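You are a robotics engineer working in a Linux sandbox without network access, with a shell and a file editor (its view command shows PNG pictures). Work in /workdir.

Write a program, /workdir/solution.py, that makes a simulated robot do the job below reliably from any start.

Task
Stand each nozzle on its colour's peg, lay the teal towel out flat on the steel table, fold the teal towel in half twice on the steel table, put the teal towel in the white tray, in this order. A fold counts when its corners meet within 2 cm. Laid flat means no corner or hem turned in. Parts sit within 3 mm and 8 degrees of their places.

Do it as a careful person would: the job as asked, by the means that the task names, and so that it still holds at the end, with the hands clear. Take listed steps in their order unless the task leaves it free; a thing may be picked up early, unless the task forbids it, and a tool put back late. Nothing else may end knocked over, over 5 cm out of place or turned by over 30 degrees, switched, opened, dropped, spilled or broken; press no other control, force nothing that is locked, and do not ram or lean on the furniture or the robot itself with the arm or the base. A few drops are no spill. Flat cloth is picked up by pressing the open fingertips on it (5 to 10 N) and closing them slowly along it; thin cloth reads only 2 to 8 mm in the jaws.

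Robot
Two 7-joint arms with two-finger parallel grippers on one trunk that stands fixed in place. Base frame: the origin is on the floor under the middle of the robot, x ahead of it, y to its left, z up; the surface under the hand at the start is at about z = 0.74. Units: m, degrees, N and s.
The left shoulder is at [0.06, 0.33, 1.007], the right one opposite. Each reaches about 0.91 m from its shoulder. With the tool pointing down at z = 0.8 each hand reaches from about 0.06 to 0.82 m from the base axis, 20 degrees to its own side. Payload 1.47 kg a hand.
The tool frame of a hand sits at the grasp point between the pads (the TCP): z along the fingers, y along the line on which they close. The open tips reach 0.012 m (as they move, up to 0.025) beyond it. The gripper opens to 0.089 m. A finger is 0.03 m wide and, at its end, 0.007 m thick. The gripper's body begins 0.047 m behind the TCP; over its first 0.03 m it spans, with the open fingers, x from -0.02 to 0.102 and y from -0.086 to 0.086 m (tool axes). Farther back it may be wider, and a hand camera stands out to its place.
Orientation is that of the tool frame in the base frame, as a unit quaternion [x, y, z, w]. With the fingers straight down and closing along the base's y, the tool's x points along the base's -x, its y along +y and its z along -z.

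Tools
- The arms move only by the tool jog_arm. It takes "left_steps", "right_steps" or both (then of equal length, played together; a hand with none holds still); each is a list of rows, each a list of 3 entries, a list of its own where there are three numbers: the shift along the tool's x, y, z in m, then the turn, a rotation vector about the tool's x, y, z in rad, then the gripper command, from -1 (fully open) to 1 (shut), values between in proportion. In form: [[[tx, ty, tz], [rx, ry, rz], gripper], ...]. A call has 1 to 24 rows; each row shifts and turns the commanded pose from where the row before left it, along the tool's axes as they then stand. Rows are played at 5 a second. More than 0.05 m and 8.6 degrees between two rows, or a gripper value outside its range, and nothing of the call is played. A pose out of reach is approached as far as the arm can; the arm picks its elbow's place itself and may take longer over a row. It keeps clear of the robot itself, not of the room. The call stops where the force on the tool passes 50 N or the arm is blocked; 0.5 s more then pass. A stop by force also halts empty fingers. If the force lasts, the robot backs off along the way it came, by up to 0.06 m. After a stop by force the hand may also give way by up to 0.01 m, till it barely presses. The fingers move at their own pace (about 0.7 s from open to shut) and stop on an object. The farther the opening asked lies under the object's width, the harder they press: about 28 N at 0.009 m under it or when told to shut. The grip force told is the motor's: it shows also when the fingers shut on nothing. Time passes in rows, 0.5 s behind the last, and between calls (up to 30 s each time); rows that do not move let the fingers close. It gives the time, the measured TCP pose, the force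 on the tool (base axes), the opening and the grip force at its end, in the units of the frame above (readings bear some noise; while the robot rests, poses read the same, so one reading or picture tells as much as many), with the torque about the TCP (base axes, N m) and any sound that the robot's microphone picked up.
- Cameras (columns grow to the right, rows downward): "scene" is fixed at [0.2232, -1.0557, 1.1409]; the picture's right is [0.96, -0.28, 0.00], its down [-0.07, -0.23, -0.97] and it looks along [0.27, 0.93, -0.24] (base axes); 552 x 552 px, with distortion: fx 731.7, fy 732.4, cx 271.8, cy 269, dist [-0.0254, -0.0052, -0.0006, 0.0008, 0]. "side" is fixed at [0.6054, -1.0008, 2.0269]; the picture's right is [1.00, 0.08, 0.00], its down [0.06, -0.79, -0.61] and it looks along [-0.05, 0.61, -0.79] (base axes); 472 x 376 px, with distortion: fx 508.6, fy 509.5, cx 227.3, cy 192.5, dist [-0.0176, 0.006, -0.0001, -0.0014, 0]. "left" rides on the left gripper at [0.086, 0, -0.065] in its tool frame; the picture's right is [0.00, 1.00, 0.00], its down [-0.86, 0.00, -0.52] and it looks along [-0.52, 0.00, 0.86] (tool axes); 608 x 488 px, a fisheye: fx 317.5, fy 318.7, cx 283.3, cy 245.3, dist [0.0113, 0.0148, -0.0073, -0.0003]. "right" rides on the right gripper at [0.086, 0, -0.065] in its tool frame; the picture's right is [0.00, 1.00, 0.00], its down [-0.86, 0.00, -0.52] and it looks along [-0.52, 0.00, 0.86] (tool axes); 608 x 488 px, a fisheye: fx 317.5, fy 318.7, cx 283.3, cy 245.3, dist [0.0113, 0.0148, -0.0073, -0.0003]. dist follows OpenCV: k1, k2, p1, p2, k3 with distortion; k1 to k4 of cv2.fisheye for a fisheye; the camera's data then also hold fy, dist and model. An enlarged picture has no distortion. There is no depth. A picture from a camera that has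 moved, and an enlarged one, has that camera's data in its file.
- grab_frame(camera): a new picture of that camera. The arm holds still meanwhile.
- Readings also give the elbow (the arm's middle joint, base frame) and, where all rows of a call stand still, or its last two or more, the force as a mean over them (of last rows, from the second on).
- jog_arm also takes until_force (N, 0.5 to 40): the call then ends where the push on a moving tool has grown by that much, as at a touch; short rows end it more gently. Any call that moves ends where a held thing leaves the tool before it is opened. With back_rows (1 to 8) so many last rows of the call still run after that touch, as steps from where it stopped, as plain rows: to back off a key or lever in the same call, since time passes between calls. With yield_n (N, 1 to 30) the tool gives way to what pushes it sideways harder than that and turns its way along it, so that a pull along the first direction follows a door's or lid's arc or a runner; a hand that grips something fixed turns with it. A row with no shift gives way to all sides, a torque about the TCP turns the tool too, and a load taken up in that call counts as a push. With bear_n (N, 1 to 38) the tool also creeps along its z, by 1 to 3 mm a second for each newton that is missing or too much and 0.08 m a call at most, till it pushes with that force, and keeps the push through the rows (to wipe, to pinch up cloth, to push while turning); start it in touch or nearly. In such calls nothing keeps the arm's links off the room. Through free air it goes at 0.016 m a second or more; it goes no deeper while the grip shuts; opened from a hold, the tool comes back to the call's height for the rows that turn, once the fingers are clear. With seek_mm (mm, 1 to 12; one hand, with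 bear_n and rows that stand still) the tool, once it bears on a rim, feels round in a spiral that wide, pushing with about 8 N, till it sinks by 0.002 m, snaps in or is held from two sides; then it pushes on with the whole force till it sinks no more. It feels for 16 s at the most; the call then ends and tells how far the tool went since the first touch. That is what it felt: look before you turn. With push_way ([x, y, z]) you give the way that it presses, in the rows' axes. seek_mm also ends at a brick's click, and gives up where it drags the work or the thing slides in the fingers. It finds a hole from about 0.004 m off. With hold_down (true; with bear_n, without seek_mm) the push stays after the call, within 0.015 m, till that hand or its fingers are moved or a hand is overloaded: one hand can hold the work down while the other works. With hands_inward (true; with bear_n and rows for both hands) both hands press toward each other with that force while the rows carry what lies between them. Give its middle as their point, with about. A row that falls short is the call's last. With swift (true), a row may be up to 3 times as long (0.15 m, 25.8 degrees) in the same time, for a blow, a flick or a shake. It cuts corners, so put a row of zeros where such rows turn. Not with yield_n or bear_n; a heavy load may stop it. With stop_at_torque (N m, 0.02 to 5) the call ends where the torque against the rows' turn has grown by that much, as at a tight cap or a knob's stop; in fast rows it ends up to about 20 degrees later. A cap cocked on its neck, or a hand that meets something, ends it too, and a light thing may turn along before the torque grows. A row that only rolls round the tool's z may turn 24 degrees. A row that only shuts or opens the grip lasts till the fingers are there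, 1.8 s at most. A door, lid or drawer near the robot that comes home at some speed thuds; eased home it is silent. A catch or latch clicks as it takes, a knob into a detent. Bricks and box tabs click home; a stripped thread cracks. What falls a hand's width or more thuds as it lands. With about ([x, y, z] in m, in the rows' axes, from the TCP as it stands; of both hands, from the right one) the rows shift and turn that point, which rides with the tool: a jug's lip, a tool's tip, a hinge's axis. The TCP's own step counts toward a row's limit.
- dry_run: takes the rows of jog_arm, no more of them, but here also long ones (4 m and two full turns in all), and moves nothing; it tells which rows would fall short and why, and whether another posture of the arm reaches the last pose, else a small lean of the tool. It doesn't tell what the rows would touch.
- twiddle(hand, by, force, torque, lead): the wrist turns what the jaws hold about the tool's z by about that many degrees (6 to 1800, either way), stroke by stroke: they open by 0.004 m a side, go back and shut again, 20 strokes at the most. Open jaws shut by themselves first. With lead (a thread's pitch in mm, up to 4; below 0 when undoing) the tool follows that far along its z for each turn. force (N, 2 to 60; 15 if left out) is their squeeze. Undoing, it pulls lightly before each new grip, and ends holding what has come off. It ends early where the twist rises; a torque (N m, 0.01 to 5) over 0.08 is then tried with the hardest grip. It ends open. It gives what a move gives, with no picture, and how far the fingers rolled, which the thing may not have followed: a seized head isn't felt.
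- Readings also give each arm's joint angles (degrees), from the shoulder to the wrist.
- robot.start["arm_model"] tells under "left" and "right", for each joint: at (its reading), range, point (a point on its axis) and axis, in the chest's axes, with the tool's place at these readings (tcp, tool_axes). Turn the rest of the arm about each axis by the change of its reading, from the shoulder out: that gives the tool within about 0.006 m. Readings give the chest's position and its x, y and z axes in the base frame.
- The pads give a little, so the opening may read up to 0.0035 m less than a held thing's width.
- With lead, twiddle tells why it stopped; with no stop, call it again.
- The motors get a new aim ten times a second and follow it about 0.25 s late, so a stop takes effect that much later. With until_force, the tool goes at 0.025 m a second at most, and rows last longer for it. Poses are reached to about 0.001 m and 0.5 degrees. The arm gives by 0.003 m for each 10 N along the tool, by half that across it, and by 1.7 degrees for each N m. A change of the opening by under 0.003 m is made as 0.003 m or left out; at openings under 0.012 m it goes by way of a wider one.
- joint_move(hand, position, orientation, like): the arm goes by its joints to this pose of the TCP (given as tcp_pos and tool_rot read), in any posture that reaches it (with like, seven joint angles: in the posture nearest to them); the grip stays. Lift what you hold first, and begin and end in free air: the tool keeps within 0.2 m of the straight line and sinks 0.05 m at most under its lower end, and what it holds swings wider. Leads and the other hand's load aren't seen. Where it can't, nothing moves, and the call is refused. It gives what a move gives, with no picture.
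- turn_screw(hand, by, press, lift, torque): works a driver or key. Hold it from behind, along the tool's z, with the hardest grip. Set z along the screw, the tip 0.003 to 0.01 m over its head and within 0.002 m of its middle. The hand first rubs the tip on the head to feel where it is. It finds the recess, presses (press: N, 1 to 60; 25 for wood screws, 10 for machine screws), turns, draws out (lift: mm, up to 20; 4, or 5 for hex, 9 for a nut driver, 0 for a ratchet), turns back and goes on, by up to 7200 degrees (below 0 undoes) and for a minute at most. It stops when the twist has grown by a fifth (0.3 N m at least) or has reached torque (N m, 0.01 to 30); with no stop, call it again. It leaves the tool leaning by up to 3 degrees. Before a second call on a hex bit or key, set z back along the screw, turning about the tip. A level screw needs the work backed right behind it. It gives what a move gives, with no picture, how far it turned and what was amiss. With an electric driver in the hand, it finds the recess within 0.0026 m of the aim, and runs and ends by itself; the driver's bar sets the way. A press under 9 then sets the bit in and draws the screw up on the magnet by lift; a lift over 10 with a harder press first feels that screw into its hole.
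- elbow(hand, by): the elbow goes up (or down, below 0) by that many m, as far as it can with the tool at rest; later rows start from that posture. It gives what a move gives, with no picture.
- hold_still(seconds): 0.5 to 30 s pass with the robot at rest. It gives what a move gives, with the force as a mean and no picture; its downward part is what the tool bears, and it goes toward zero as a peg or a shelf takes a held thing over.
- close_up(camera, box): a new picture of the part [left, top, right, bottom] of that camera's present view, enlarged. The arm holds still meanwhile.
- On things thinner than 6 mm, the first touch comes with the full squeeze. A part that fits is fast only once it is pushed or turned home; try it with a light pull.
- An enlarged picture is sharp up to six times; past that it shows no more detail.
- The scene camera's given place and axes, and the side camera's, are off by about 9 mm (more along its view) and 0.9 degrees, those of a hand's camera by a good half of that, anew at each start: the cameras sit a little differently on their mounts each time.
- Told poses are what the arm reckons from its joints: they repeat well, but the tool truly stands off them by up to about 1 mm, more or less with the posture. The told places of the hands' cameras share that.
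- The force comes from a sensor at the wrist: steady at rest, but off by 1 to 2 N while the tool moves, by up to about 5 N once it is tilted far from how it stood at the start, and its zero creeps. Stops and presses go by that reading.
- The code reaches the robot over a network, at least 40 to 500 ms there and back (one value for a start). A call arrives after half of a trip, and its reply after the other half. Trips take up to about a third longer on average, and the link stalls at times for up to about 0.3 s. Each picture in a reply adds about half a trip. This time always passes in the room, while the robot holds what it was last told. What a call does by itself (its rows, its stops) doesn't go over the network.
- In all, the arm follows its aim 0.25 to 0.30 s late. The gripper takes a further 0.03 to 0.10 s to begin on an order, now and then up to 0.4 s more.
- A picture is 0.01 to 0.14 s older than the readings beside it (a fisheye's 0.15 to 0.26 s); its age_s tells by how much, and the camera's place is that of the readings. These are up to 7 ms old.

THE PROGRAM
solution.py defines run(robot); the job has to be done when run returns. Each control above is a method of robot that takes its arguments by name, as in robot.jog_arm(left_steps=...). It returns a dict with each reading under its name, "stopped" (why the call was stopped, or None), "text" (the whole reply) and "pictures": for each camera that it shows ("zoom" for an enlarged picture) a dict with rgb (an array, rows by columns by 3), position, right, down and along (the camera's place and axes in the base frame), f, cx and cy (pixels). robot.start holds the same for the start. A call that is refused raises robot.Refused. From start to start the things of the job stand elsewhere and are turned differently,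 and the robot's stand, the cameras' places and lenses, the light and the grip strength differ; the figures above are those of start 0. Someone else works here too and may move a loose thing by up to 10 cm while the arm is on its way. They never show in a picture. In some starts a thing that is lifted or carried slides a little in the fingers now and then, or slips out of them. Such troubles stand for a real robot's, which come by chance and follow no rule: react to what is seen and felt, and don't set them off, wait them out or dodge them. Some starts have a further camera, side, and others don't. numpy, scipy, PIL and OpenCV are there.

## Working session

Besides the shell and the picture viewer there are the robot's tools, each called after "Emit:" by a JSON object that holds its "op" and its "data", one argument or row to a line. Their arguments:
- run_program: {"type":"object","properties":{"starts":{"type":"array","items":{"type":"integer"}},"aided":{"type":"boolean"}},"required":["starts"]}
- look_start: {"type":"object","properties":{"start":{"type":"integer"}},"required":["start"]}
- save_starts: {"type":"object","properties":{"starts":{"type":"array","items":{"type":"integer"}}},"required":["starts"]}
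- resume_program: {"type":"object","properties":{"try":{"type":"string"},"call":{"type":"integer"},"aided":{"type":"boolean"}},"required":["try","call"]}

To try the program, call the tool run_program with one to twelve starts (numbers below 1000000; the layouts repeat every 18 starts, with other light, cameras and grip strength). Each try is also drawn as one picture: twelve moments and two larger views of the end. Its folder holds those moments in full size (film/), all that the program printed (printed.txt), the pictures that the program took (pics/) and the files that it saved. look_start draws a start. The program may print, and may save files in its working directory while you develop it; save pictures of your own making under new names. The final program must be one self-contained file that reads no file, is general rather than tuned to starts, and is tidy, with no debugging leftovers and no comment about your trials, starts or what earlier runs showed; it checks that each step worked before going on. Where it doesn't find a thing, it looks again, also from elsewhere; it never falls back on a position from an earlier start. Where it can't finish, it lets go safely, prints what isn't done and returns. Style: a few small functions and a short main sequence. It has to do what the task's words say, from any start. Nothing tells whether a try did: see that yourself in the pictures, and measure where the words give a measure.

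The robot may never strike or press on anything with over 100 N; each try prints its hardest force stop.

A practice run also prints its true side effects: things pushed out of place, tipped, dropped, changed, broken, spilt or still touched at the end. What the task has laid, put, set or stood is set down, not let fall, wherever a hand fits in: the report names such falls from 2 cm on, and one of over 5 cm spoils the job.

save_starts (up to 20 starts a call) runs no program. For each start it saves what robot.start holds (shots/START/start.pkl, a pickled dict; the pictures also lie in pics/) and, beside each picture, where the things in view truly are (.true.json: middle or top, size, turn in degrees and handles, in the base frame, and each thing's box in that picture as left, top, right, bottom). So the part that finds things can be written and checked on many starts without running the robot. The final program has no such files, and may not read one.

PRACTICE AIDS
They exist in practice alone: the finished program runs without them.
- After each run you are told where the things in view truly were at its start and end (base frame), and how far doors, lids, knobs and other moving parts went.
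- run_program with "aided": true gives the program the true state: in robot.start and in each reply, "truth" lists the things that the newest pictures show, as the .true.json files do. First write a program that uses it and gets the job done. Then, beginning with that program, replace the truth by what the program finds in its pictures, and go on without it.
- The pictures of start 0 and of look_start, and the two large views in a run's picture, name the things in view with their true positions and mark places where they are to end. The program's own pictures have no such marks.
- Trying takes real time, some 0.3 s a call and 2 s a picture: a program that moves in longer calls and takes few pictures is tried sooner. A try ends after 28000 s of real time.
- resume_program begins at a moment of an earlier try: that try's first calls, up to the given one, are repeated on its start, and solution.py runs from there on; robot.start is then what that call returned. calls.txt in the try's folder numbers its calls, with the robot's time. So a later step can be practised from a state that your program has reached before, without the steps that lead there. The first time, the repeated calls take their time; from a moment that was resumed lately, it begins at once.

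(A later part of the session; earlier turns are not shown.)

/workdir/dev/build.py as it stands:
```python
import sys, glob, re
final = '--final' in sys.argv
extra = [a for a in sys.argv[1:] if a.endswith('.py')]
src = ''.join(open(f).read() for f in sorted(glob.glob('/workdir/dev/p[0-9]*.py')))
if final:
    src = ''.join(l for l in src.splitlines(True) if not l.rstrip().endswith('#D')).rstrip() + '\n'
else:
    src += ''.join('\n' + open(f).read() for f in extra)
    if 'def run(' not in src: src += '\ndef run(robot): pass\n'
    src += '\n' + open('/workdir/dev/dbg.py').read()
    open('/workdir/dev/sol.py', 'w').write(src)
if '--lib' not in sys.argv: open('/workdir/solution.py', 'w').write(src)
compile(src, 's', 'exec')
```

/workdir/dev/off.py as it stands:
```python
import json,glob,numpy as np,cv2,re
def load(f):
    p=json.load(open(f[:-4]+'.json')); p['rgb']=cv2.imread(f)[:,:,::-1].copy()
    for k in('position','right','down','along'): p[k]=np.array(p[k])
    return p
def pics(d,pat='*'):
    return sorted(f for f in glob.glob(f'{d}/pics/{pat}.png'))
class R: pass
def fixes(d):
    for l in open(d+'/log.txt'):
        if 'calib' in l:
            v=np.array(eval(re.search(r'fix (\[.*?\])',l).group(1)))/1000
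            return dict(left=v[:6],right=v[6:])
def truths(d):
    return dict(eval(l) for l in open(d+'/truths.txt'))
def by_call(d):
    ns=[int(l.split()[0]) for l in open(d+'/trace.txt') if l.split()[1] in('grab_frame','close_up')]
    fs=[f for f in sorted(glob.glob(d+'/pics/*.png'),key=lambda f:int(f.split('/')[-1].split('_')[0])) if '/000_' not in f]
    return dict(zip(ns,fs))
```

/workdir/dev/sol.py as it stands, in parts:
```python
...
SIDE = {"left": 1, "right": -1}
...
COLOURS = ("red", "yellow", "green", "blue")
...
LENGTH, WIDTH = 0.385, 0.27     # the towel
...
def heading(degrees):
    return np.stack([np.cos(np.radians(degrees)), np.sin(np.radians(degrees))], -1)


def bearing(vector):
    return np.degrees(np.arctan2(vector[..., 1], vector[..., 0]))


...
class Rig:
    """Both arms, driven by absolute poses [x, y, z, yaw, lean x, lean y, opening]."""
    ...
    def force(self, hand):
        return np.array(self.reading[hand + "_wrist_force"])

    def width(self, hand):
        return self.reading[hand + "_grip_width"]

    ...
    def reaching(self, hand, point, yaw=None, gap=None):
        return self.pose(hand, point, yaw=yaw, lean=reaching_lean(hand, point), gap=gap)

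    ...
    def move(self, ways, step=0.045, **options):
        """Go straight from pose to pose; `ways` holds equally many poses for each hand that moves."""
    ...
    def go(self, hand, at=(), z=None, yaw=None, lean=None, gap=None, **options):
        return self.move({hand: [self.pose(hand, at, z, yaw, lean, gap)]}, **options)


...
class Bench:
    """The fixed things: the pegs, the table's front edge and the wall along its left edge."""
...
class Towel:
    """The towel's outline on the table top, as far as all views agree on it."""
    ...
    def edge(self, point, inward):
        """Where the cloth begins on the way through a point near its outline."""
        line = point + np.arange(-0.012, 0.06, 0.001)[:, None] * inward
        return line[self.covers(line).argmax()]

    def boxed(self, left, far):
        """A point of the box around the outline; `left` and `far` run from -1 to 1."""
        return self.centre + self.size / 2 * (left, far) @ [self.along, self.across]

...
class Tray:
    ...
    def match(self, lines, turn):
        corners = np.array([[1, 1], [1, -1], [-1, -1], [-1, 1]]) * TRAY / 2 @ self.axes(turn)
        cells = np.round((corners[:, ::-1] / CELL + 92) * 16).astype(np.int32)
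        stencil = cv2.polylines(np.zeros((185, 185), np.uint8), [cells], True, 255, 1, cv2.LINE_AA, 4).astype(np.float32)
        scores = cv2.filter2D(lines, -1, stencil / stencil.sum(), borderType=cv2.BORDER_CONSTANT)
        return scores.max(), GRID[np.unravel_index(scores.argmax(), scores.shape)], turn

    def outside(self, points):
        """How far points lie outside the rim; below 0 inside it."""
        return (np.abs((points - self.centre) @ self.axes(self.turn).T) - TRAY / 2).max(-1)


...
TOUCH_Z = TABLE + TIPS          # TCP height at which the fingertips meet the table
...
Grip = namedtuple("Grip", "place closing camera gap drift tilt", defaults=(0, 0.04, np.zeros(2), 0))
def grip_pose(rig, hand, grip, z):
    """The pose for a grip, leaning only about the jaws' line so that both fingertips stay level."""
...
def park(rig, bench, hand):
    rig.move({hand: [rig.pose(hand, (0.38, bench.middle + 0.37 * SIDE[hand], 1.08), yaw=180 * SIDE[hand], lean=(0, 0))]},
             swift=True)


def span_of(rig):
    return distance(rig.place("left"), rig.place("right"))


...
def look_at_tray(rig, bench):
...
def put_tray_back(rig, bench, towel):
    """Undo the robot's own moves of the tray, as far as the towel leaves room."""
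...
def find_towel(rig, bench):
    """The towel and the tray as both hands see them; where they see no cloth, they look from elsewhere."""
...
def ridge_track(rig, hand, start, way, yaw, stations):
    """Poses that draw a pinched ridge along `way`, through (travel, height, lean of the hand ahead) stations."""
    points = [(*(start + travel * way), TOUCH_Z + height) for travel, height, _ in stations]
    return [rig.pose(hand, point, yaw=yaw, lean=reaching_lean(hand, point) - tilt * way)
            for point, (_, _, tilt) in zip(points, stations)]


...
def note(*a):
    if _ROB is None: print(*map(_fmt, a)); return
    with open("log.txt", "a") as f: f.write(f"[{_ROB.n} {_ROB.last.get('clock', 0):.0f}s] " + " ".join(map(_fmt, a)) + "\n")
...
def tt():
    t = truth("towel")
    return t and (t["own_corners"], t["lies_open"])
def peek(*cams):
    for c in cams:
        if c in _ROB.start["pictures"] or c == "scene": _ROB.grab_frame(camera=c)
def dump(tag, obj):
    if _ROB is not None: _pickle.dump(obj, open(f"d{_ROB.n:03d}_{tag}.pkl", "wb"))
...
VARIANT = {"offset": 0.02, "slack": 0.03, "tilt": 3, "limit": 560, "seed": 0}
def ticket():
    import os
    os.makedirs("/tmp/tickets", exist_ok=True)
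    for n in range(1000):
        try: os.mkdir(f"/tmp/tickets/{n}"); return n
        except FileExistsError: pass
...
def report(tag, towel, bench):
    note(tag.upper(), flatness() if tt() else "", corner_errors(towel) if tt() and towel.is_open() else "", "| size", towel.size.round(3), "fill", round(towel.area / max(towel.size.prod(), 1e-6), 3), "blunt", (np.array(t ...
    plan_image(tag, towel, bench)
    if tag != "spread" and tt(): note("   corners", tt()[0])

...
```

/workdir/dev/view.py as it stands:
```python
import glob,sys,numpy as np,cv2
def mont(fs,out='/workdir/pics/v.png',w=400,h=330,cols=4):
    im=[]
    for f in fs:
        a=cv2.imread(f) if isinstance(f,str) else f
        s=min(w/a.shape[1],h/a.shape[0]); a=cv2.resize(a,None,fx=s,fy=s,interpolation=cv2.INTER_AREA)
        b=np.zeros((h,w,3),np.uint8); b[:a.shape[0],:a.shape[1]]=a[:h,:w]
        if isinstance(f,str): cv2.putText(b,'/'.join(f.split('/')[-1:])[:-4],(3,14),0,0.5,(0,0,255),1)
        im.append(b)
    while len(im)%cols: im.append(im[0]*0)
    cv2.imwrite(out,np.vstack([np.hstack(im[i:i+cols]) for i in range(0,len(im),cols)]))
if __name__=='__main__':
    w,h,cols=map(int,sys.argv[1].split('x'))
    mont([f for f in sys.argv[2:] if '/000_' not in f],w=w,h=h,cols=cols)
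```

```bash
cd /workdir/dev; cat > jobs.py <<'EOF'
"""jobs.py 'python list of dicts with run=...' : queue for resumed experiments"""
import sys,re,pickle,json,shutil,numpy as np
from off import *
st=pickle.load(open('/workdir/shots/0/start.pkl','rb'))
model=json.loads(json.dumps(st['arm_model'],default=lambda a:np.asarray(a).tolist()))
jobs=eval(sys.argv[1])
for j in jobs:
    d='/workdir/runs/'+j['run']; log=open(d+'/log.txt').read()
    j['state']=dict(model=model,fix={h:v.tolist() for h,v in fixes(d).items()},pegs=eval(re.search(r'pegs (\[.*?\])',log).group(1)),
        cams={h:{k:v for k,v in json.load(open(pics(d,'*'+h)[0][:-4]+'.json')).items() if k in('cx','cy')} for h in('left','right')},
        moved=next((eval(l.split()[-1]) for l in log.split('\n') if ' rim ' in l),[0.,0.]))
json.dump(jobs,open('/tmp/jobs.json','w')); shutil.rmtree('/tmp/tickets',ignore_errors=True); print(len(jobs),'jobs')
EOF
cat > xr.py <<'EOF'

def resumed(robot):
    import json
    job = json.load(open("/tmp/jobs.json"))[ticket()]; s = job.pop("state")
    VARIANT.update(job); note("JOB", job)
    robot.start.setdefault("arm_model", s["model"])
    robot.start.setdefault("chest position", [0.0, 0.0, 1.0071])
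    robot.start["pictures"] = s["cams"]
    rig = Rig(robot)
    rig.fix = {h: np.array(v) for h, v in s["fix"].items()}
    bench = Bench.__new__(Bench)
    pegs = np.array(s["pegs"]).reshape(4, 2)
    bench.pegs, bench.rack = dict(zip(COLOURS, pegs)), pegs.mean(0)
    bench.front, bench.middle = bench.rack[0] - 0.142, pegs[:, 1].min() - 0.06 - LENGTH / 2
    bench.tray_moved = np.array(s["moved"])
    rig.wall = bench.wall = bench.rack[1] + 0.245
    return rig, bench, job

def rel(tag, rig, hand="right", cams=("scene",)):
    peek(*cams)
    if tt():
        c = np.array(tt()[0]); D = np.linalg.norm(c[:, None] - c[None], axis=-1)
        note(tag, f"max {D.max()*1000:.0f}", str(((c - rig.place(hand)) * 1000).round().astype(int).tolist()).replace(" ", ""), "w", rig.width(hand))
EOF
cat > x1.py <<'EOF'

def pinch2(rig, towel, grips, depth):
    above = {hand: grip_pose(rig, hand, grip, TOUCH_Z + 0.09) for hand, grip in grips.items()}
    rig.move({hand: [pose] for hand, pose in above.items()}, swift=True)
    rig.move({hand: [rig.pose(hand, z=TOUCH_Z + 0.02)] for hand in grips})
    rig.move({hand: [rig.pose(hand, z=TOUCH_Z - depth)] for hand in grips}, until_force=14)
    note("  press", [rig.force(hand)[2] for hand in grips])
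    strokes = {hand: [rig.pose(hand, rig.aim[hand][:2] + share * grip.drift, rig.aim[hand][2] - 0.001 * share, gap=(1 - share) * grip.gap)
                      for share in np.linspace(0, 1, 8)] for hand, grip in grips.items()}
    rig.move({hand: stroke[1:] + stroke[-1:] for hand, stroke in strokes.items()})
    note("  closed", [(rig.width(hand), rig.force(hand)[2]) for hand in grips])
    rig.move({hand: [rig.pose(hand, z=rig.aim[hand][2] + 0.02)] for hand in grips}, step=0.01)
    note("  lifted", [rig.width(hand) for hand in grips])

def fold2(rig, bench, towel, J):
    middle = np.mean([towel.edge(towel.boxed(side, 0.5), -side * towel.along) for side in (1, -1)], 0)
    place = middle - (towel.size[1] / 4 - J.get("off", 0.028)) * towel.across + J.get("shift", 0) * towel.along
    park(rig, bench, "left")
    pinch2(rig, towel, {"right": Grip(place, bearing(towel.along), gap=J.get("gap", 0.04))}, J.get("depth", 0.005))
    if J.get("edge"):
        start, way, yaw = np.array([bench.front - 0.04, bench.middle - 0.03]), heading(0), J["edge"]
        rig.go("right", z=TOUCH_Z + 0.24, step=0.03); rel("hang", rig)
        rig.go("right", start, yaw=yaw, step=0.03)
        h = J.get("h", 0.04)
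        rig.go("right", z=TOUCH_Z + h + 0.02); rel("off edge", rig)
        stations = [(0.07, h, 0), (0.14, h, 0), (0.24, 0.03, 0), (0.27, 0.014, J.get("lean", 0))]
    else:
        start, way, yaw = np.array([bench.front + 0.18, bench.middle + 0.185]), heading(-90), -180
        rig.go("right", z=TOUCH_Z + 0.24, step=0.03); rel("hang", rig)
        stations = J.get("st", [(0, 0.18, 0), (0.09, 0.15, 5), (0.18, 0.11, 15), (0.26, 0.04, 30), (0.29, 0.014, 35)])
    for pose in ridge_track(rig, "right", start, way, yaw, stations):
        rig.move({"right": [pose]}, step=0.02); rel("  at", rig)
    rig.go("right", gap=0.017)
    rig.move({"right": [rig.pose("right", rig.aim["right"][:2] + 0.022 * way, TOUCH_Z + height) for height in (0.04, 0.09)]}, step=0.025)

def run(robot):
    rig, bench, J = resumed(robot)
    towel, tray = find_towel(rig, bench); report("fold1", towel, bench)
    fold2(rig, bench, towel, J)
    towel, tray = find_towel(rig, bench); report("fold2", towel, bench)
EOF
python3 build.py xr.py x1.py; python3 jobs.py '[dict(run="026_start63",**k) for k in (dict(off=0.028),dict(off=0.042),dict(off=0.028,edge=-270),dict(off=0.0,edge=-270))]'
```

```text
4 jobs
```

Emit:
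{"op": "resume_program", "data": {
  "try": "026_start63",
  "call": 183,
  "aided": true
}}

```text
start 63: the program ran to its end; ended at 333 s after 26 calls; force stops 0; side effects: dr tray was pushed out of place; picture: runs/027_start63/film.png
truly, at the start (base frame, m): red flow nozzle middle [0.368, 0.346, 0.762], turned 87.0 degrees; yellow flow nozzle middle [0.353, 0.177, 0.762], turned 102.0 degrees; green flow nozzle middle [0.327, 0.288, 0.762], turned -72.0 degrees; blue flow nozzle middle [0.525, 0.152, 0.762], turned 106.0 degrees; teal towel middle [0.513, -0.079, 0.759], its own corners [[0.466, -0.067, 0.741], [0.412, -0.176, 0.741], [0.498, -0.184, 0.741], [0.535, -0.035, 0.81]], 28% lying open; steel table top [0.585, -0.05, 0.74], turned -90.0 degrees; white tray top [0.465, -0.365, 0.744], turned -90.0 degrees; white tray middle [0.465, -0.365, 0.752], turned -90.0 degrees
truly, at the end (base frame, m): red flow nozzle middle [0.441, 0.336, 0.772], turned 87.0 degrees; yellow flow nozzle middle [0.44, 0.282, 0.772], turned 102.0 degrees; green flow nozzle middle [0.441, 0.227, 0.772], turned -74.0 degrees; blue flow nozzle middle [0.44, 0.174, 0.772], turned 105.0 degrees; teal towel middle [0.462, -0.086, 0.747], its own corners [[0.542, -0.008, 0.741], [0.528, 0.006, 0.741], [0.522, 0.01, 0.742], [0.533, 0.006, 0.743]], 27% lying open; steel table top [0.585, -0.05, 0.74], turned -90.0 degrees; white tray top [0.464, -0.433, 0.744], turned -90.0 degrees; white tray middle [0.464, -0.433, 0.752], turned -90.0 degrees; bench multimeter range knob middle [0.479, -0.638, 0.949], turned to 0.0 degrees (shut 0.0, open 180.0)
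truly, parts that move: bench multimeter range knob turns from 0 (shut) to 180 (open) degrees: 0 at the start, 0 to 0 on the way, 0 at the end
```

Emit:
{"op": "resume_program", "data": {
  "try": "026_start63",
  "call": 183,
  "aided": true
}}

```text
start 63: the program ran to its end; ended at 332 s after 26 calls; force stops 0; side effects: dr tray was pushed out of place; picture: runs/028_start63/film.png
truly, at the start (base frame, m): red flow nozzle middle [0.368, 0.346, 0.762], turned 87.0 degrees; yellow flow nozzle middle [0.353, 0.177, 0.762], turned 102.0 degrees; green flow nozzle middle [0.327, 0.288, 0.762], turned -72.0 degrees; blue flow nozzle middle [0.525, 0.152, 0.762], turned 106.0 degrees; teal towel middle [0.513, -0.079, 0.759], its own corners [[0.466, -0.067, 0.741], [0.412, -0.176, 0.741], [0.498, -0.184, 0.741], [0.535, -0.035, 0.81]], 28% lying open; steel table top [0.585, -0.05, 0.74], turned -90.0 degrees; white tray top [0.465, -0.365, 0.744], turned -90.0 degrees; white tray middle [0.465, -0.365, 0.752], turned -90.0 degrees
truly, at the end (base frame, m): red flow nozzle middle [0.441, 0.336, 0.772], turned 87.0 degrees; yellow flow nozzle middle [0.44, 0.282, 0.772], turned 102.0 degrees; green flow nozzle middle [0.441, 0.227, 0.772], turned -74.0 degrees; blue flow nozzle middle [0.44, 0.174, 0.772], turned 105.0 degrees; teal towel middle [0.45, -0.086, 0.746], its own corners [[0.531, -0.008, 0.741], [0.521, 0.004, 0.741], [0.514, 0.008, 0.742], [0.515, 0.007, 0.743]], 27% lying open; steel table top [0.585, -0.05, 0.74], turned -90.0 degrees; white tray top [0.464, -0.433, 0.744], turned -90.0 degrees; white tray middle [0.464, -0.433, 0.752], turned -90.0 degrees; bench multimeter range knob middle [0.479, -0.638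, 0.949], turned to 0.0 degrees (shut 0.0, open 180.0)
truly, parts that move: bench multimeter range knob turns from 0 (shut) to 180 (open) degrees: 0 at the start, 0 to 0 on the way, 0 at the end
```

Emit:
{"op": "resume_program", "data": {
  "try": "026_start63",
  "call": 183,
  "aided": true
}}

```text
start 63: the program ran to its end; ended at 332 s after 27 calls; force stops 0; side effects: dr tray was pushed out of place; picture: runs/029_start63/film.png
truly, at the start (base frame, m): red flow nozzle middle [0.368, 0.346, 0.762], turned 87.0 degrees; yellow flow nozzle middle [0.353, 0.177, 0.762], turned 102.0 degrees; green flow nozzle middle [0.327, 0.288, 0.762], turned -72.0 degrees; blue flow nozzle middle [0.525, 0.152, 0.762], turned 106.0 degrees; teal towel middle [0.513, -0.079, 0.759], its own corners [[0.466, -0.067, 0.741], [0.412, -0.176, 0.741], [0.498, -0.184, 0.741], [0.535, -0.035, 0.81]], 28% lying open; steel table top [0.585, -0.05, 0.74], turned -90.0 degrees; white tray top [0.465, -0.365, 0.744], turned -90.0 degrees; white tray middle [0.465, -0.365, 0.752], turned -90.0 degrees
truly, at the end (base frame, m): red flow nozzle middle [0.441, 0.336, 0.772], turned 87.0 degrees; yellow flow nozzle middle [0.44, 0.282, 0.772], turned 102.0 degrees; green flow nozzle middle [0.441, 0.227, 0.772], turned -74.0 degrees; blue flow nozzle middle [0.44, 0.174, 0.772], turned 105.0 degrees; teal towel middle [0.44, -0.098, 0.744], its own corners [[0.359, -0.18, 0.744], [0.356, -0.174, 0.744], [0.355, -0.17, 0.742], [0.361, -0.174, 0.741]], 26% lying open; steel table top [0.585, -0.05, 0.74], turned -90.0 degrees; white tray top [0.464, -0.433, 0.744], turned -90.0 degrees; white tray middle [0.464, -0.433, 0.752], turned -90.0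 degrees; bench multimeter range knob middle [0.479, -0.638, 0.949], turned to 0.0 degrees (shut 0.0, open 180.0)
truly, parts that move: bench multimeter range knob turns from 0 (shut) to 180 (open) degrees: 0 at the start, 0 to 0 on the way, 0 at the end
```

Emit:
{"op": "resume_program", "data": {
  "try": "026_start63",
  "call": 183,
  "aided": true
}}

```text
start 63: the program ran to its end; ended at 327 s after 27 calls; force stops 0; side effects: dr tray was pushed out of place; picture: runs/030_start63/film.png
truly, at the start (base frame, m): red flow nozzle middle [0.368, 0.346, 0.762], turned 87.0 degrees; yellow flow nozzle middle [0.353, 0.177, 0.762], turned 102.0 degrees; green flow nozzle middle [0.327, 0.288, 0.762], turned -72.0 degrees; blue flow nozzle middle [0.525, 0.152, 0.762], turned 106.0 degrees; teal towel middle [0.513, -0.079, 0.759], its own corners [[0.466, -0.067, 0.741], [0.412, -0.176, 0.741], [0.498, -0.184, 0.741], [0.535, -0.035, 0.81]], 28% lying open; steel table top [0.585, -0.05, 0.74], turned -90.0 degrees; white tray top [0.465, -0.365, 0.744], turned -90.0 degrees; white tray middle [0.465, -0.365, 0.752], turned -90.0 degrees
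truly, at the end (base frame, m): red flow nozzle middle [0.441, 0.336, 0.772], turned 87.0 degrees; yellow flow nozzle middle [0.44, 0.282, 0.772], turned 102.0 degrees; green flow nozzle middle [0.441, 0.227, 0.772], turned -74.0 degrees; blue flow nozzle middle [0.44, 0.174, 0.772], turned 105.0 degrees; teal towel middle [0.449, -0.104, 0.744], its own corners [[0.348, -0.165, 0.744], [0.351, -0.162, 0.743], [0.351, -0.156, 0.742], [0.354, -0.16, 0.741]], 27% lying open; steel table top [0.585, -0.05, 0.74], turned -90.0 degrees; white tray top [0.464, -0.433, 0.744], turned -90.0 degrees; white tray middle [0.464, -0.433, 0.752], turned -90.0 degrees; bench multimeter range knob middle [0.479, -0.638, 0.949], turned to 0.0 degrees (shut 0.0, open 180.0)
truly, parts that move: bench multimeter range knob turns from 0 (shut) to 180 (open) degrees: 0 at the start, 0 to 0 on the way, 0 at the end
```

```bash
cd /workdir; for d in runs/02[7-9]* runs/030*; do echo $d; cut -d']' -f2- $d/log.txt | cut -c1-150; done
```

```text
runs/027_start63
 JOB {run:026_start63 off:0.028}
 FOLD1 sides 6 6 | 393 395 | 394 394 z[2, 1, 1, 3] open 0.53  | size [0.396,0.138] fill 0.976 blunt [136,137,4,2] flaws [11,9,7,8]
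    corners [[0.658,-0.277,0.742],[0.652,-0.276,0.741],[0.652,0.117,0.741],[0.658,0.118,0.743]]
   press [9.6]
   closed [[0.0071,9.7]]
   lifted [0.0071]
 hang max 35 [[61,-20,-197],[49,-7,-208],[45,7,-209],[50,13,-204]] w 0.0071
   at max 30 [[65,4,-196],[53,20,-202],[49,18,-203],[49,29,-203]] w 0.0071
   at max 31 [[69,46,-174],[59,65,-174],[54,73,-174],[65,66,-174]] w 0.0071
   at max 28 [[72,97,-134],[60,113,-134],[55,119,-134],[66,112,-132]] w 0.0071
   at max 28 [[68,162,-65],[54,176,-65],[48,181,-64],[59,176,-63]] w 0.0069
   at max 27 [[66,176,-39],[52,190,-39],[46,194,-38],[57,189,-37]] w 0.0069
 FOLD2 sides 20 12 | 7 17 | 27 5 z[1, 1, 2, 3] open 0.27  | size [0.196,0.15] fill 0.936 blunt [169,167,105,98] flaws [6,5,37,9]
    corners [[0.542,-0.008,0.741],[0.528,0.006,0.741],[0.522,0.01,0.742],[0.533,0.006,0.743]]
runs/028_start63
 JOB {run:026_start63 off:0.042}
 FOLD1 sides 6 6 | 393 395 | 394 394 z[2, 1, 1, 3] open 0.53  | size [0.396,0.138] fill 0.974 blunt [136,137,4,2] flaws [11,7,5,9]
    corners [[0.658,-0.277,0.742],[0.652,-0.276,0.741],[0.652,0.117,0.741],[0.658,0.118,0.743]]
   press [9.6]
   closed [[0.0064,11.2]]
   lifted [0.006]
 hang max 35 [[49,-13,-199],[43,-6,-205],[37,10,-208],[34,18,-203]] w 0.006
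   at max 22 [[49,9,-199],[46,11,-202],[39,10,-204],[34,25,-202]] w 0.006
   at max 33 [[58,50,-174],[49,70,-174],[46,80,-168],[48,79,-166]] w 0.006
   at max 24 [[60,96,-135],[52,110,-135],[46,115,-134],[48,114,-133]] w 0.006
   at max 24 [[55,161,-65],[45,173,-65],[38,178,-64],[40,177,-63]] w 0.0055
   at max 23 [[53,177,-39],[43,189,-39],[36,192,-38],[37,192,-37]] w 0.0055
 FOLD2 sides 16 2 | 8 22 | 23 7 z[1, 1, 2, 3] open 0.27  | size [0.194,0.152] fill 0.922 blunt [168,170,107,100] flaws [8,7,30,12]
    corners [[0.531,-0.008,0.741],[0.521,0.004,0.741],[0.514,0.008,0.742],[0.515,0.007,0.743]]
runs/029_start63
 JOB {run:026_start63 off:0.028 edge:-270}
 FOLD1 sides 6 6 | 393 395 | 394 394 z[2, 1, 1, 3] open 0.53  | size [0.396,0.138] fill 0.977 blunt [137,137,4,2] flaws [11,10,7,8]
    corners [[0.658,-0.277,0.742],[0.652,-0.276,0.741],[0.652,0.117,0.741],[0.658,0.118,0.743]]
   press [10.]
   closed [[0.0071,11.1]]
   lifted [0.0071]
 hang max 36 [[62,-17,-198],[49,-5,-208],[46,10,-208],[50,16,-204]] w 0.0071
 off edge max 33 [[-39,-68,-194],[-27,-58,-205],[-14,-61,-206],[-7,-64,-200]] w 0.0069
   at max 26 [[-48,-76,-176],[-41,-63,-186],[-30,-61,-187],[-25,-66,-180]] w 0.0069
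   at max 23 [[-130,-72,-102],[-125,-63,-110],[-115,-60,-114],[-113,-63,-113]] w 0.0069
   at max 10 [[-161,-72,-50],[-164,-67,-50],[-165,-63,-52],[-159,-67,-53]] w 0.0069
   at max 11 [[-168,-70,-35],[-171,-64,-35],[-172,-60,-37],[-166,-64,-38]] w 0.0069
 FOLD2 sides 7 7 | 5 7 | 11 6 z[4, 4, 2, 1] open 0.26  | size [0.201,0.141] fill 0.95 blunt [166,168,96,96] flaws [28,12,7,5]
    corners [[0.359,-0.18,0.744],[0.356,-0.174,0.744],[0.355,-0.17,0.742],[0.361,-0.174,0.741]]
runs/030_start63
 JOB {run:026_start63 off:0. edge:-270}
 FOLD1 sides 6 6 | 393 395 | 394 394 z[2, 1, 1, 3] open 0.53  | size [0.396,0.138] fill 0.977 blunt [137,137,4,2] flaws [11,10,7,8]
    corners [[0.658,-0.277,0.742],[0.652,-0.276,0.741],[0.652,0.117,0.741],[0.658,0.118,0.743]]
   press [11.]
   closed [[0.0037,11.6]]
   lifted [0.0037]
 hang max 29 [[62,-11,-203],[41,-5,-210],[44,8,-210],[44,11,-208]] w 0.0037
 off edge max 38 [[-12,-63,-204],[-1,-43,-212],[13,-45,-212],[24,-49,-209]] w 0.0037
   at max 34 [[-64,-64,-185],[-52,-46,-191],[-37,-44,-192],[-34,-50,-189]] w 0.0037
   at max 17 [[-130,-64,-112],[-126,-57,-112],[-119,-54,-116],[-115,-58,-116]] w 0.0037
   at max 10 [[-174,-58,-50],[-170,-54,-51],[-170,-49,-52],[-167,-53,-53]] w 0.0037
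   at max 10 [[-179,-55,-35],[-176,-52,-36],[-175,-46,-37],[-173,-50,-38]] w 0.0037
 FOLD2 sides 4 5 | 6 8 | 10 4 z[4, 3, 2, 1] open 0.27  | size [0.202,0.14] fill 0.959 blunt [170,176,98,95] flaws [6,5,19,27]
    corners [[0.348,-0.165,0.744],[0.351,-0.162,0.743],[0.351,-0.156,0.742],[0.354,-0.16,0.741]]
```

```bash
cd /workdir/dev; python3 - <<'EOF'
import glob,cv2
from view import mont
ims=[]
for d in ('029_start63','030_start63'):
    fs=[f for f in sorted(glob.glob(f'/workdir/runs/{d}/pics/*scene.png')) if '/000' not in f][-6:]
    ims+=[cv2.imread(f)[130:470,60:460] for f in fs]+[cv2.imread(f) for f in sorted(glob.glob(f'/workdir/runs/{d}/d*fold*.png'))[-2:]]
mont(ims,w=400,h=330,cols=4)
EOF
```

```text
(no output)
```

View /workdir/pics/v.png

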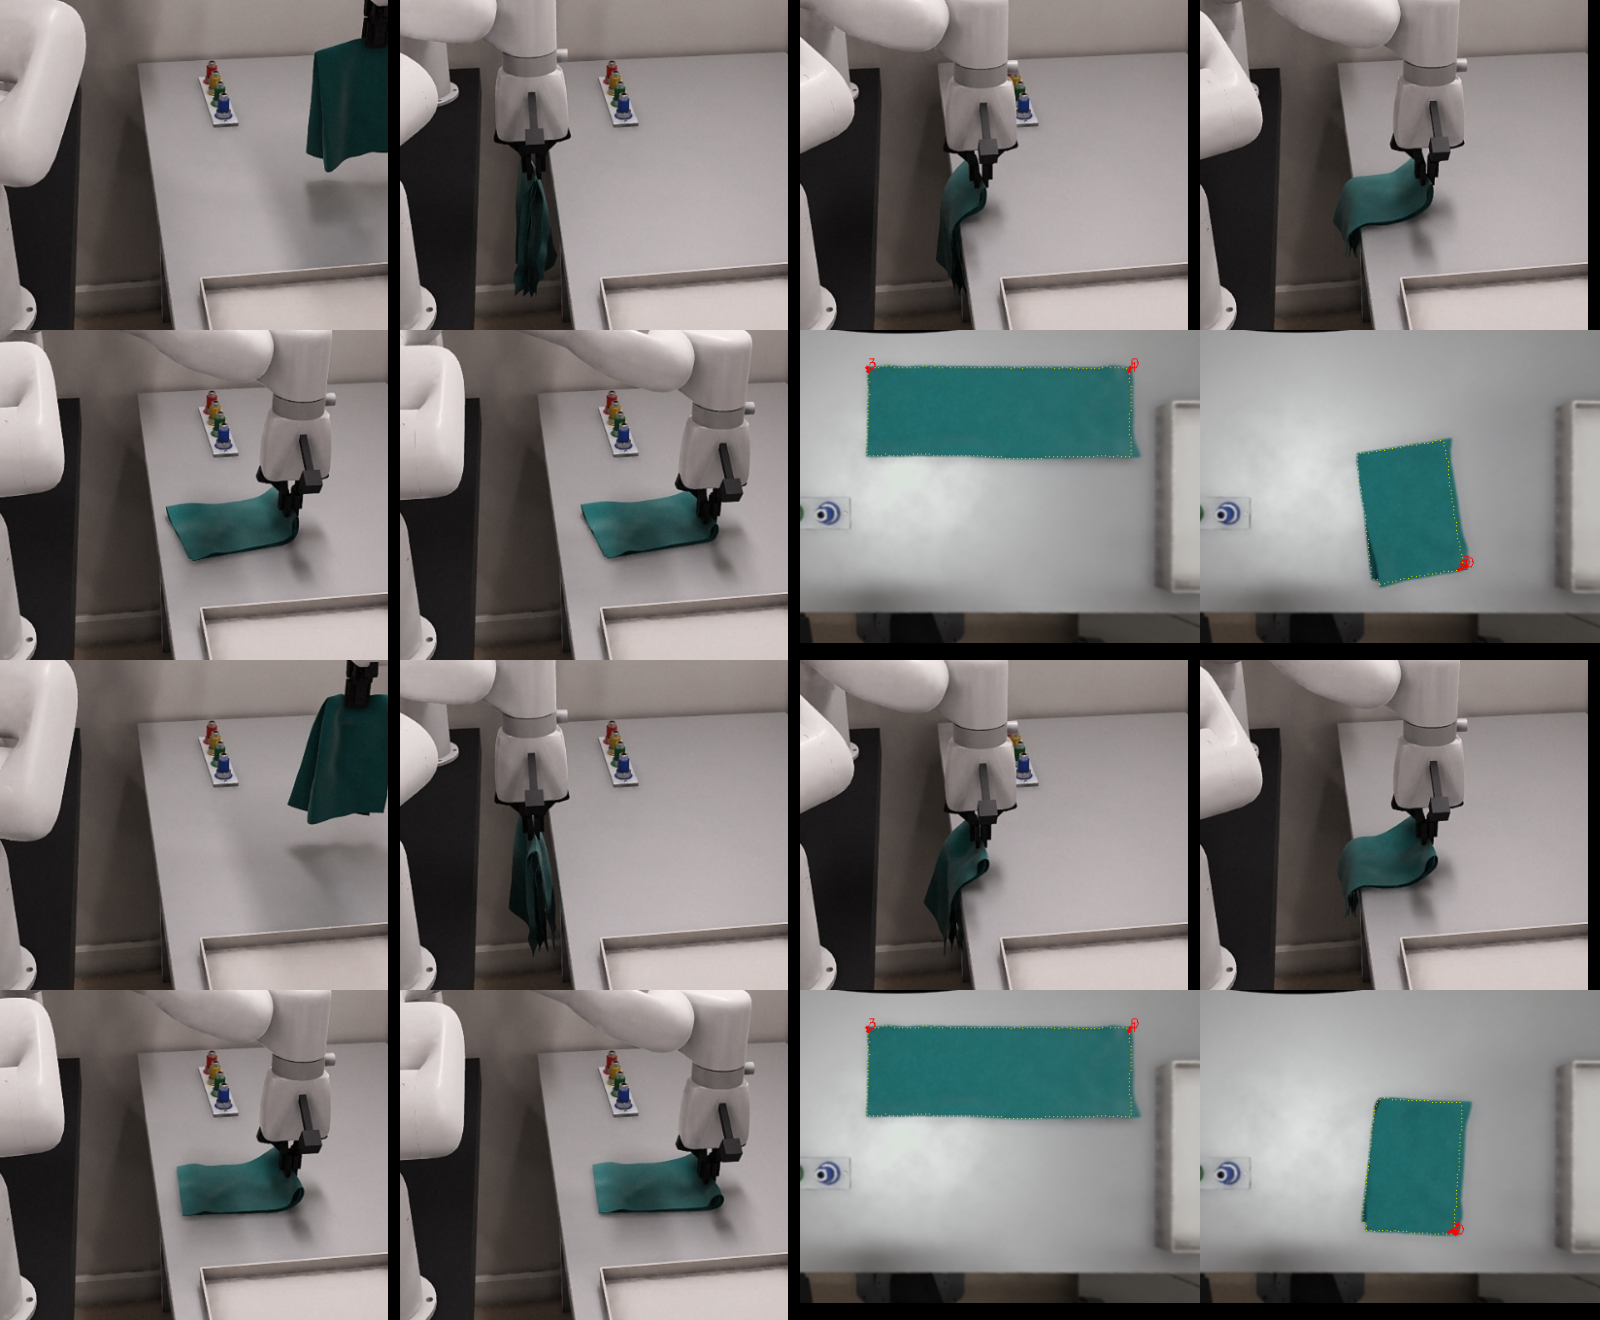

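```bash
cd /workdir/dev; cat > x1.py <<'EOF'

def pinch2(rig, towel, grips, depth):
    above = {hand: grip_pose(rig, hand, grip, TOUCH_Z + 0.09) for hand, grip in grips.items()}
    rig.move({hand: [pose] for hand, pose in above.items()}, swift=True)
    rig.move({hand: [rig.pose(hand, z=TOUCH_Z + 0.02)] for hand in grips})
    rig.move({hand: [rig.pose(hand, z=TOUCH_Z - depth)] for hand in grips}, until_force=14)
    strokes = {hand: [rig.pose(hand, rig.aim[hand][:2] + share * grip.drift, rig.aim[hand][2] - 0.001 * share, gap=(1 - share) * grip.gap)
                      for share in np.linspace(0, 1, 8)] for hand, grip in grips.items()}
    f = [rig.force(hand)[2] for hand in grips]
    rig.move({hand: stroke[1:] + stroke[-1:] for hand, stroke in strokes.items()})
    w = [(rig.width(hand), rig.force(hand)[2]) for hand in grips]
    rig.move({hand: [rig.pose(hand, z=rig.aim[hand][2] + 0.02)] for hand in grips}, step=0.01)
    note("  press", f, w, "lifted", [rig.width(hand) for hand in grips])

def over_edge(rig, bench, ends, length, turn=0, floor=0.0, rim=0.0, yaw=270, J={}):
    way = heading(turn)
    def track(hand, stations):
        start = ends[hand] - way * (ends[hand][0] - bench.front) / way[0]
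        return [rig.reaching(hand, (*((start if x < 0.07 and first else ends[hand]) + x * way), TOUCH_Z + h), yaw=SIDE[hand] * yaw + turn) for first, x, h in stations]
    h = J.get("h", 0.04) + rim
    rig.move({hand: [rig.pose(hand, z=TOUCH_Z + length + 0.03)] for hand in ends}, step=0.03)
    if J.get("peek"): rel("hang", rig)
    rig.move({hand: track(hand, [(1, -0.035, length + 0.03), (1, -0.035, h + 0.02), (1, 0.03, h)]) for hand in ends}, step=0.035)
    rig.move({hand: track(hand, [(0, -0.03, h - 0.01), (0, 0, 0.014 + floor)]) for hand in ends}, step=0.02)
    if J.get("peek"): rel("laid", rig)
    rig.move({hand: [rig.pose(hand, gap=0.017)] for hand in ends})
    rig.move({hand: [rig.pose(hand, rig.aim[hand][:2] + 0.022 * way, TOUCH_Z + floor + height) for height in (0.04, 0.09)] for hand in ends}, step=0.025)

def fold1(rig, bench, towel, J):
    grips = {}
    for hand, side in SIDE.items():
        middle = np.mean([towel.edge(towel.boxed(0.75 * side, far), -far * towel.across) for far in (1, -1)], 0)
        end = towel.edge(middle + 0.125 * side * towel.size[0] * towel.along, -side * towel.along)
        grips[hand] = Grip(end - J.get("inset", 0.022) * side * towel.along + J.get("shift1", 0) * towel.across, bearing(towel.across), 90 * side)
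    pinch2(rig, towel, grips, 0.004)
    half = span_of(rig) / 2
    over_edge(rig, bench, {hand: np.array([bench.front + 0.17, bench.middle + side * half]) for hand, side in SIDE.items()}, WIDTH / 2, J=J)

def fold2(rig, bench, towel, J):
    far = -1 if J.get("f1") else 1
    middle = np.mean([towel.edge(towel.boxed(side, 0.5 * far), -side * towel.along) for side in (1, -1)], 0)
    place = middle - far * (towel.size[1] / 4 - J.get("off", 0.012)) * towel.across + J.get("shift", 0) * towel.along
    park(rig, bench, "left")
    pinch2(rig, towel, {"right": Grip(place, bearing(towel.along), gap=J.get("gap", 0.04))}, J.get("depth", 0.005))
    over_edge(rig, bench, {"right": np.array([bench.front + 0.21, bench.middle - 0.06])}, LENGTH / 2, J=J)

def to_tray(rig, bench, towel, J):
    park(rig, bench, "left")
    if J.get("back", 1): put_tray_back(rig, bench, towel)
    tray, _ = look_at_tray(rig, bench)
    out = towel.along * np.sign(towel.along[0])
    edge = towel.edge(towel.centre + out * towel.size[0] / 2, -out)
    if J.get("cross"):
        grip = Grip(edge - J["cross"] * out, bearing(out) + 90, -90, gap=J.get("tgap", 0.04))
    else:
        d, gap = J.get("d", 0.032), J.get("tgap", 0.04)
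        grip = Grip(edge - (d - gap / 2) * out, bearing(-out), -90, gap, -J.get("drift", 1) * gap / 2 * out, J.get("tilt2", 6))
    pinch2(rig, towel, {"right": grip}, J.get("tdepth", 0.003))
    over_edge(rig, bench, {"right": tray.centre + 0.075 * heading(tray.turn)}, LENGTH / 2, tray.turn, 0.004, 0.02, 180 if J.get("cross") else 270, J)
    tray, view = look_at_tray(rig, bench)
    towel = Towel([view]); report("end", towel, bench); note("outside", tray.outside(towel.outline).max())

def run(robot):
    rig, bench, J = resumed(robot)
    towel, tray = find_towel(rig, bench)
    if J.get("f1"):
        report("flat", towel, bench)
        fold1(rig, bench, towel, J)
        towel, tray = find_towel(rig, bench)
    report("fold1", towel, bench)
    fold2(rig, bench, towel, J)
    towel, tray = find_towel(rig, bench); report("fold2", towel, bench)
    to_tray(rig, bench, towel, J)
EOF
cat > f3.py <<'EOF'
import sys,re,glob,numpy as np
a,b=int(sys.argv[1]),int(sys.argv[-1])
for d in sorted(glob.glob('/workdir/runs/*')):
    if not a<=int(d.split('/')[-1][:3])<=b: continue
    L=open(d+'/log.txt').read().replace(', ',',').split('\n'); print(d.split('/')[-1],L[0].split('JOB')[-1].split('VARIANT')[-1]); last=''
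    for i,l in enumerate(L):
        if 'lifted' in l: last=re.sub(r'.*?\] +','',l,1)
        if re.search(r'\] +(hang|laid|outside|MISS)',l): print('     ',re.sub(r'.*?\] +','',l,1))
        m=re.match(r'\[(\d+) \d+s\] (FOLD1|FOLD2|END)',l)
        if m and i+1<len(L) and 'corners' in L[i+1]:
            c=np.array(eval(L[i+1].split('corners')[1]))*1000
            sz=re.search(r'size (\S+ fill \S+)',l).group(1); f=lambda a:str(np.round(a).astype(int).tolist()).replace(' ','')
            if m.group(2)=='FOLD1':
                c=c[np.argsort(c[:,1])]; p=[q[np.argsort(q[:,2])] for q in (c[:2],c[2:])]
                print('  ',m.group(1),'F1 top-bottom',f(p[0][1]-p[0][0]),f(p[1][1]-p[1][0]),sz,last)
            else:
                c=c[np.argsort(c[:,2],kind='stable')]; D=np.linalg.norm(c[:,None]-c[None],axis=-1)
                print('  ',m.group(1),m.group(2),f'max {D.max():.0f}',f(c-[*np.median(c[:,:2],0),740]),sz,last)
EOF
python3 build.py xr.py x1.py; python3 jobs.py '[dict(run="026_start63",back=0,peek=1,**k) for k in (dict(),dict(d=0.02,tgap=0.03,tilt2=0,off=0.),dict(cross=0.012,off=0.028))]'
```

```text
3 jobs
```

Emit:
{"op": "resume_program", "data": {
  "try": "026_start63",
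  "call": 183,
  "aided": true
}}

```text
start 63: the program ran to its end; ended at 357 s after 36 calls; force stops 0; side effects: dr tray was pushed out of place; picture: runs/031_start63/film.png
truly, at the start (base frame, m): red flow nozzle middle [0.368, 0.346, 0.762], turned 87.0 degrees; yellow flow nozzle middle [0.353, 0.177, 0.762], turned 102.0 degrees; green flow nozzle middle [0.327, 0.288, 0.762], turned -72.0 degrees; blue flow nozzle middle [0.525, 0.152, 0.762], turned 106.0 degrees; teal towel middle [0.513, -0.079, 0.759], its own corners [[0.466, -0.067, 0.741], [0.412, -0.176, 0.741], [0.498, -0.184, 0.741], [0.535, -0.035, 0.81]], 28% lying open; steel table top [0.585, -0.05, 0.74], turned -90.0 degrees; white tray top [0.465, -0.365, 0.744], turned -90.0 degrees; white tray middle [0.465, -0.365, 0.752], turned -90.0 degrees
truly, at the end (base frame, m): red flow nozzle middle [0.441, 0.336, 0.772], turned 87.0 degrees; yellow flow nozzle middle [0.44, 0.282, 0.772], turned 102.0 degrees; green flow nozzle middle [0.441, 0.227, 0.772], turned -74.0 degrees; blue flow nozzle middle [0.44, 0.174, 0.772], turned 105.0 degrees; teal towel middle [0.468, -0.432, 0.747], its own corners [[0.376, -0.492, 0.75], [0.364, -0.482, 0.75], [0.366, -0.488, 0.747], [0.366, -0.487, 0.745]], 26% lying open; steel table top [0.585, -0.05, 0.74], turned -90.0 degrees; white tray top [0.464, -0.433, 0.744], turned -90.0 degrees; bench multimeter range knob middle [0.479, -0.638, 0.949], turned to 0.0 degrees (shut 0.0, open 180.0); white tray middle [0.464, -0.433, 0.752], turned -90.0 degrees; cordless soldering iron middle [0.252, -0.68, 0.909], turned -6.0 degrees; reel of solder middle [0.26, -0.75, 0.911], turned -90.0 degrees
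truly, parts that move: bench multimeter range knob turns from 0 (shut) to 180 (open) degrees: 0 at the start, 0 to 0 on the way, 0 at the end
```

Emit:
{"op": "resume_program", "data": {
  "try": "026_start63",
  "call": 183,
  "aided": true
}}

```text
start 63: the program ran to its end; ended at 353 s after 36 calls; force stops 0; side effects: dr tray was pushed out of place; picture: runs/032_start63/film.png
truly, at the start (base frame, m): red flow nozzle middle [0.368, 0.346, 0.762], turned 87.0 degrees; yellow flow nozzle middle [0.353, 0.177, 0.762], turned 102.0 degrees; green flow nozzle middle [0.327, 0.288, 0.762], turned -72.0 degrees; blue flow nozzle middle [0.525, 0.152, 0.762], turned 106.0 degrees; teal towel middle [0.513, -0.079, 0.759], its own corners [[0.466, -0.067, 0.741], [0.412, -0.176, 0.741], [0.498, -0.184, 0.741], [0.535, -0.035, 0.81]], 28% lying open; steel table top [0.585, -0.05, 0.74], turned -90.0 degrees; white tray top [0.465, -0.365, 0.744], turned -90.0 degrees; white tray middle [0.465, -0.365, 0.752], turned -90.0 degrees
truly, at the end (base frame, m): red flow nozzle middle [0.441, 0.336, 0.772], turned 87.0 degrees; yellow flow nozzle middle [0.44, 0.282, 0.772], turned 102.0 degrees; green flow nozzle middle [0.441, 0.227, 0.772], turned -74.0 degrees; blue flow nozzle middle [0.44, 0.174, 0.772], turned 105.0 degrees; teal towel middle [0.459, -0.435, 0.748], its own corners [[0.357, -0.493, 0.749], [0.361, -0.492, 0.747], [0.365, -0.498, 0.747], [0.365, -0.497, 0.745]], 26% lying open; steel table top [0.585, -0.05, 0.74], turned -90.0 degrees; white tray top [0.464, -0.433, 0.744], turned -90.0 degrees; bench multimeter range knob middle [0.479, -0.638, 0.949], turned to 0.0 degrees (shut 0.0, open 180.0); white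 tray middle [0.464, -0.433, 0.752], turned -90.0 degrees; cordless soldering iron middle [0.252, -0.68, 0.909], turned -6.0 degrees; reel of solder middle [0.26, -0.75, 0.911], turned -90.0 degrees
truly, parts that move: bench multimeter range knob turns from 0 (shut) to 180 (open) degrees: 0 at the start, 0 to 0 on the way, 0 at the end
```

Emit:
{"op": "resume_program", "data": {
  "try": "026_start63",
  "call": 183,
  "aided": true
}}

```text
start 63: the program ran to its end; ended at 358 s after 36 calls; force stops 0; side effects: dr tray was pushed out of place; picture: runs/033_start63/film.png
truly, at the start (base frame, m): red flow nozzle middle [0.368, 0.346, 0.762], turned 87.0 degrees; yellow flow nozzle middle [0.353, 0.177, 0.762], turned 102.0 degrees; green flow nozzle middle [0.327, 0.288, 0.762], turned -72.0 degrees; blue flow nozzle middle [0.525, 0.152, 0.762], turned 106.0 degrees; teal towel middle [0.513, -0.079, 0.759], its own corners [[0.466, -0.067, 0.741], [0.412, -0.176, 0.741], [0.498, -0.184, 0.741], [0.535, -0.035, 0.81]], 28% lying open; steel table top [0.585, -0.05, 0.74], turned -90.0 degrees; white tray top [0.465, -0.365, 0.744], turned -90.0 degrees; white tray middle [0.465, -0.365, 0.752], turned -90.0 degrees
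truly, at the end (base frame, m): red flow nozzle middle [0.441, 0.336, 0.772], turned 87.0 degrees; yellow flow nozzle middle [0.44, 0.282, 0.772], turned 102.0 degrees; green flow nozzle middle [0.441, 0.227, 0.772], turned -74.0 degrees; blue flow nozzle middle [0.44, 0.174, 0.772], turned 105.0 degrees; teal towel middle [0.422, -0.431, 0.756], its own corners [[0.368, -0.455, 0.771], [0.303, -0.385, 0.764], [0.279, -0.397, 0.744], [0.36, -0.471, 0.762]], 27% lying open; steel table top [0.585, -0.05, 0.74], turned -90.0 degrees; white tray top [0.464, -0.433, 0.744], turned -90.0 degrees; bench multimeter range knob middle [0.479, -0.638, 0.949], turned to 0.0 degrees (shut 0.0, open 180.0); white tray middle [0.464, -0.433, 0.752], turned -90.0 degrees; cordless soldering iron middle [0.252, -0.68, 0.909], turned -6.0 degrees; reel of solder middle [0.26, -0.75, 0.911], turned -90.0 degrees
truly, parts that move: bench multimeter range knob turns from 0 (shut) to 180 (open) degrees: 0 at the start, 0 to 0 on the way, 0 at the end
```

```bash
cd /workdir/dev; python3 f3.py 31 33; python3 - <<'EOF'
import glob,cv2
from view import mont
ims=[]
for d in ('031_start63','032_start63','033_start63'):
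    fs=[f for f in sorted(glob.glob(f'/workdir/runs/{d}/pics/*scene.png')) if '/000' not in f][-2:]
    ims+=[cv2.imread(sorted(glob.glob(f'/workdir/runs/{d}/d*fold2*.png'))[-1])]+[cv2.imread(f)[100:552,60:552] for f in fs]+[cv2.imread(sorted(glob.glob(f'/workdir/runs/{d}/d*end*.png'))[-1])]
mont(ims,w=400,h=330,cols=4)
EOF
```

```text
031_start63  {run:026_start63 back:0 peek:1}
   3 F1 top-bottom [6,-1,1] [6,1,2] [0.396,0.138] fill 0.974 
      hang max 44 [[87,-13,-190],[71,-1,-201],[68,18,-202],[67,26,-197]] w 0.0037
      laid max 9 [[-170,-67,-35],[-170,-64,-36],[-171,-59,-37],[-167,-59,-39]] w 0.0037
   19 FOLD2 max 9 [[3,2,1],[-1,2,3],[0,-2,4],[0,-6,5]] [0.201,0.139] fill 0.962 press [10.7] [[0.006,11.2]] lifted [0.0037]
      hang max 32 [[-14,-63,-190],[-8,-53,-209],[3,-59,-209],[9,-55,-210]] w 0.0039
      laid max 15 [[-163,-57,-35],[-174,-47,-35],[-172,-53,-38],[-173,-52,-40]] w 0.0039
   36 END max 16 [[0,0,5],[0,0,7],[10,-4,10],[-2,6,10]] [0.204,0.144] fill 0.965 press [6.5] [[0.006,10.5]] lifted [0.0039]
      outside -0.021
032_start63  {run:026_start63 back:0 peek:1 d:0.02 tgap:0.03 tilt2:0 off:0.}
   3 F1 top-bottom [6,-1,1] [6,1,2] [0.396,0.138] fill 0.977 
      hang max 51 [[61,-23,-202],[41,-11,-210],[46,11,-211],[47,26,-208]] w 0.0037
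      laid max 10 [[-179,-56,-36],[-175,-53,-37],[-175,-47,-38],[-173,-50,-39]] w 0.0037
   19 FOLD2 max 10 [[2,2,1],[0,4,2],[0,-2,3],[-4,-4,4]] [0.2,0.142] fill 0.947 press [11.] [[0.0037,11.6]] lifted [0.0037]
      hang max 43 [[-33,-71,-202],[-24,-53,-210],[-10,-63,-208],[6,-55,-212]] w 0.0055
      laid max 10 [[-182,-59,-35],[-178,-58,-37],[-174,-64,-37],[-174,-63,-39]] w 0.0055
   36 END max 10 [[2,-2,5],[-2,3,7],[2,-3,7],[-6,2,9]] [0.205,0.144] fill 0.97 press [9.3] [[0.0069,8.5]] lifted [0.0055]
      outside -0.025
033_start63  {run:026_start63 back:0 peek:1 cross:0.012 off:0.028}
   3 F1 top-bottom [6,-1,1] [6,1,2] [0.396,0.138] fill 0.974 
      hang max 33 [[58,-16,-199],[47,-6,-208],[45,9,-209],[48,14,-205]] w 0.0076
      laid max 9 [[-170,-63,-36],[-172,-58,-36],[-173,-55,-37],[-167,-60,-39]] w 0.0071
   19 FOLD2 max 9 [[4,-1,1],[-2,4,2],[2,-4,4],[-2,1,4]] [0.201,0.138] fill 0.971 press [10.3] [[0.0076,10.9]] lifted [0.0076]
      hang max 80 [[-21,-7,-179],[-28,-40,-247],[-34,-27,-247],[31,-34,-233]] w 0.0023
      laid max 113 [[-170,-21,-11],[-235,49,-19],[-259,38,-37],[-178,-38,-19]] w 0.0023
   36 END max 111 [[-52,29,4],[28,-45,22],[-28,41,24],[36,-29,31]] [0.269,0.149] fill 0.709 press [3.3] [[0.008,5.1]] lifted [0.0023]
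      outside 0.053/workdir/dev/f3.py:7: DeprecationWarning: 'count' is passed as positional argument
  if 'lifted' in l: last=re.sub(r'.*?\] +','',l,1)
/workdir/dev/f3.py:8: DeprecationWarning: 'count' is passed as positional argument
  if re.search(r'\] +(hang|laid|outside|MISS)',l): print('     ',re.sub(r'.*?\] +','',l,1))
```

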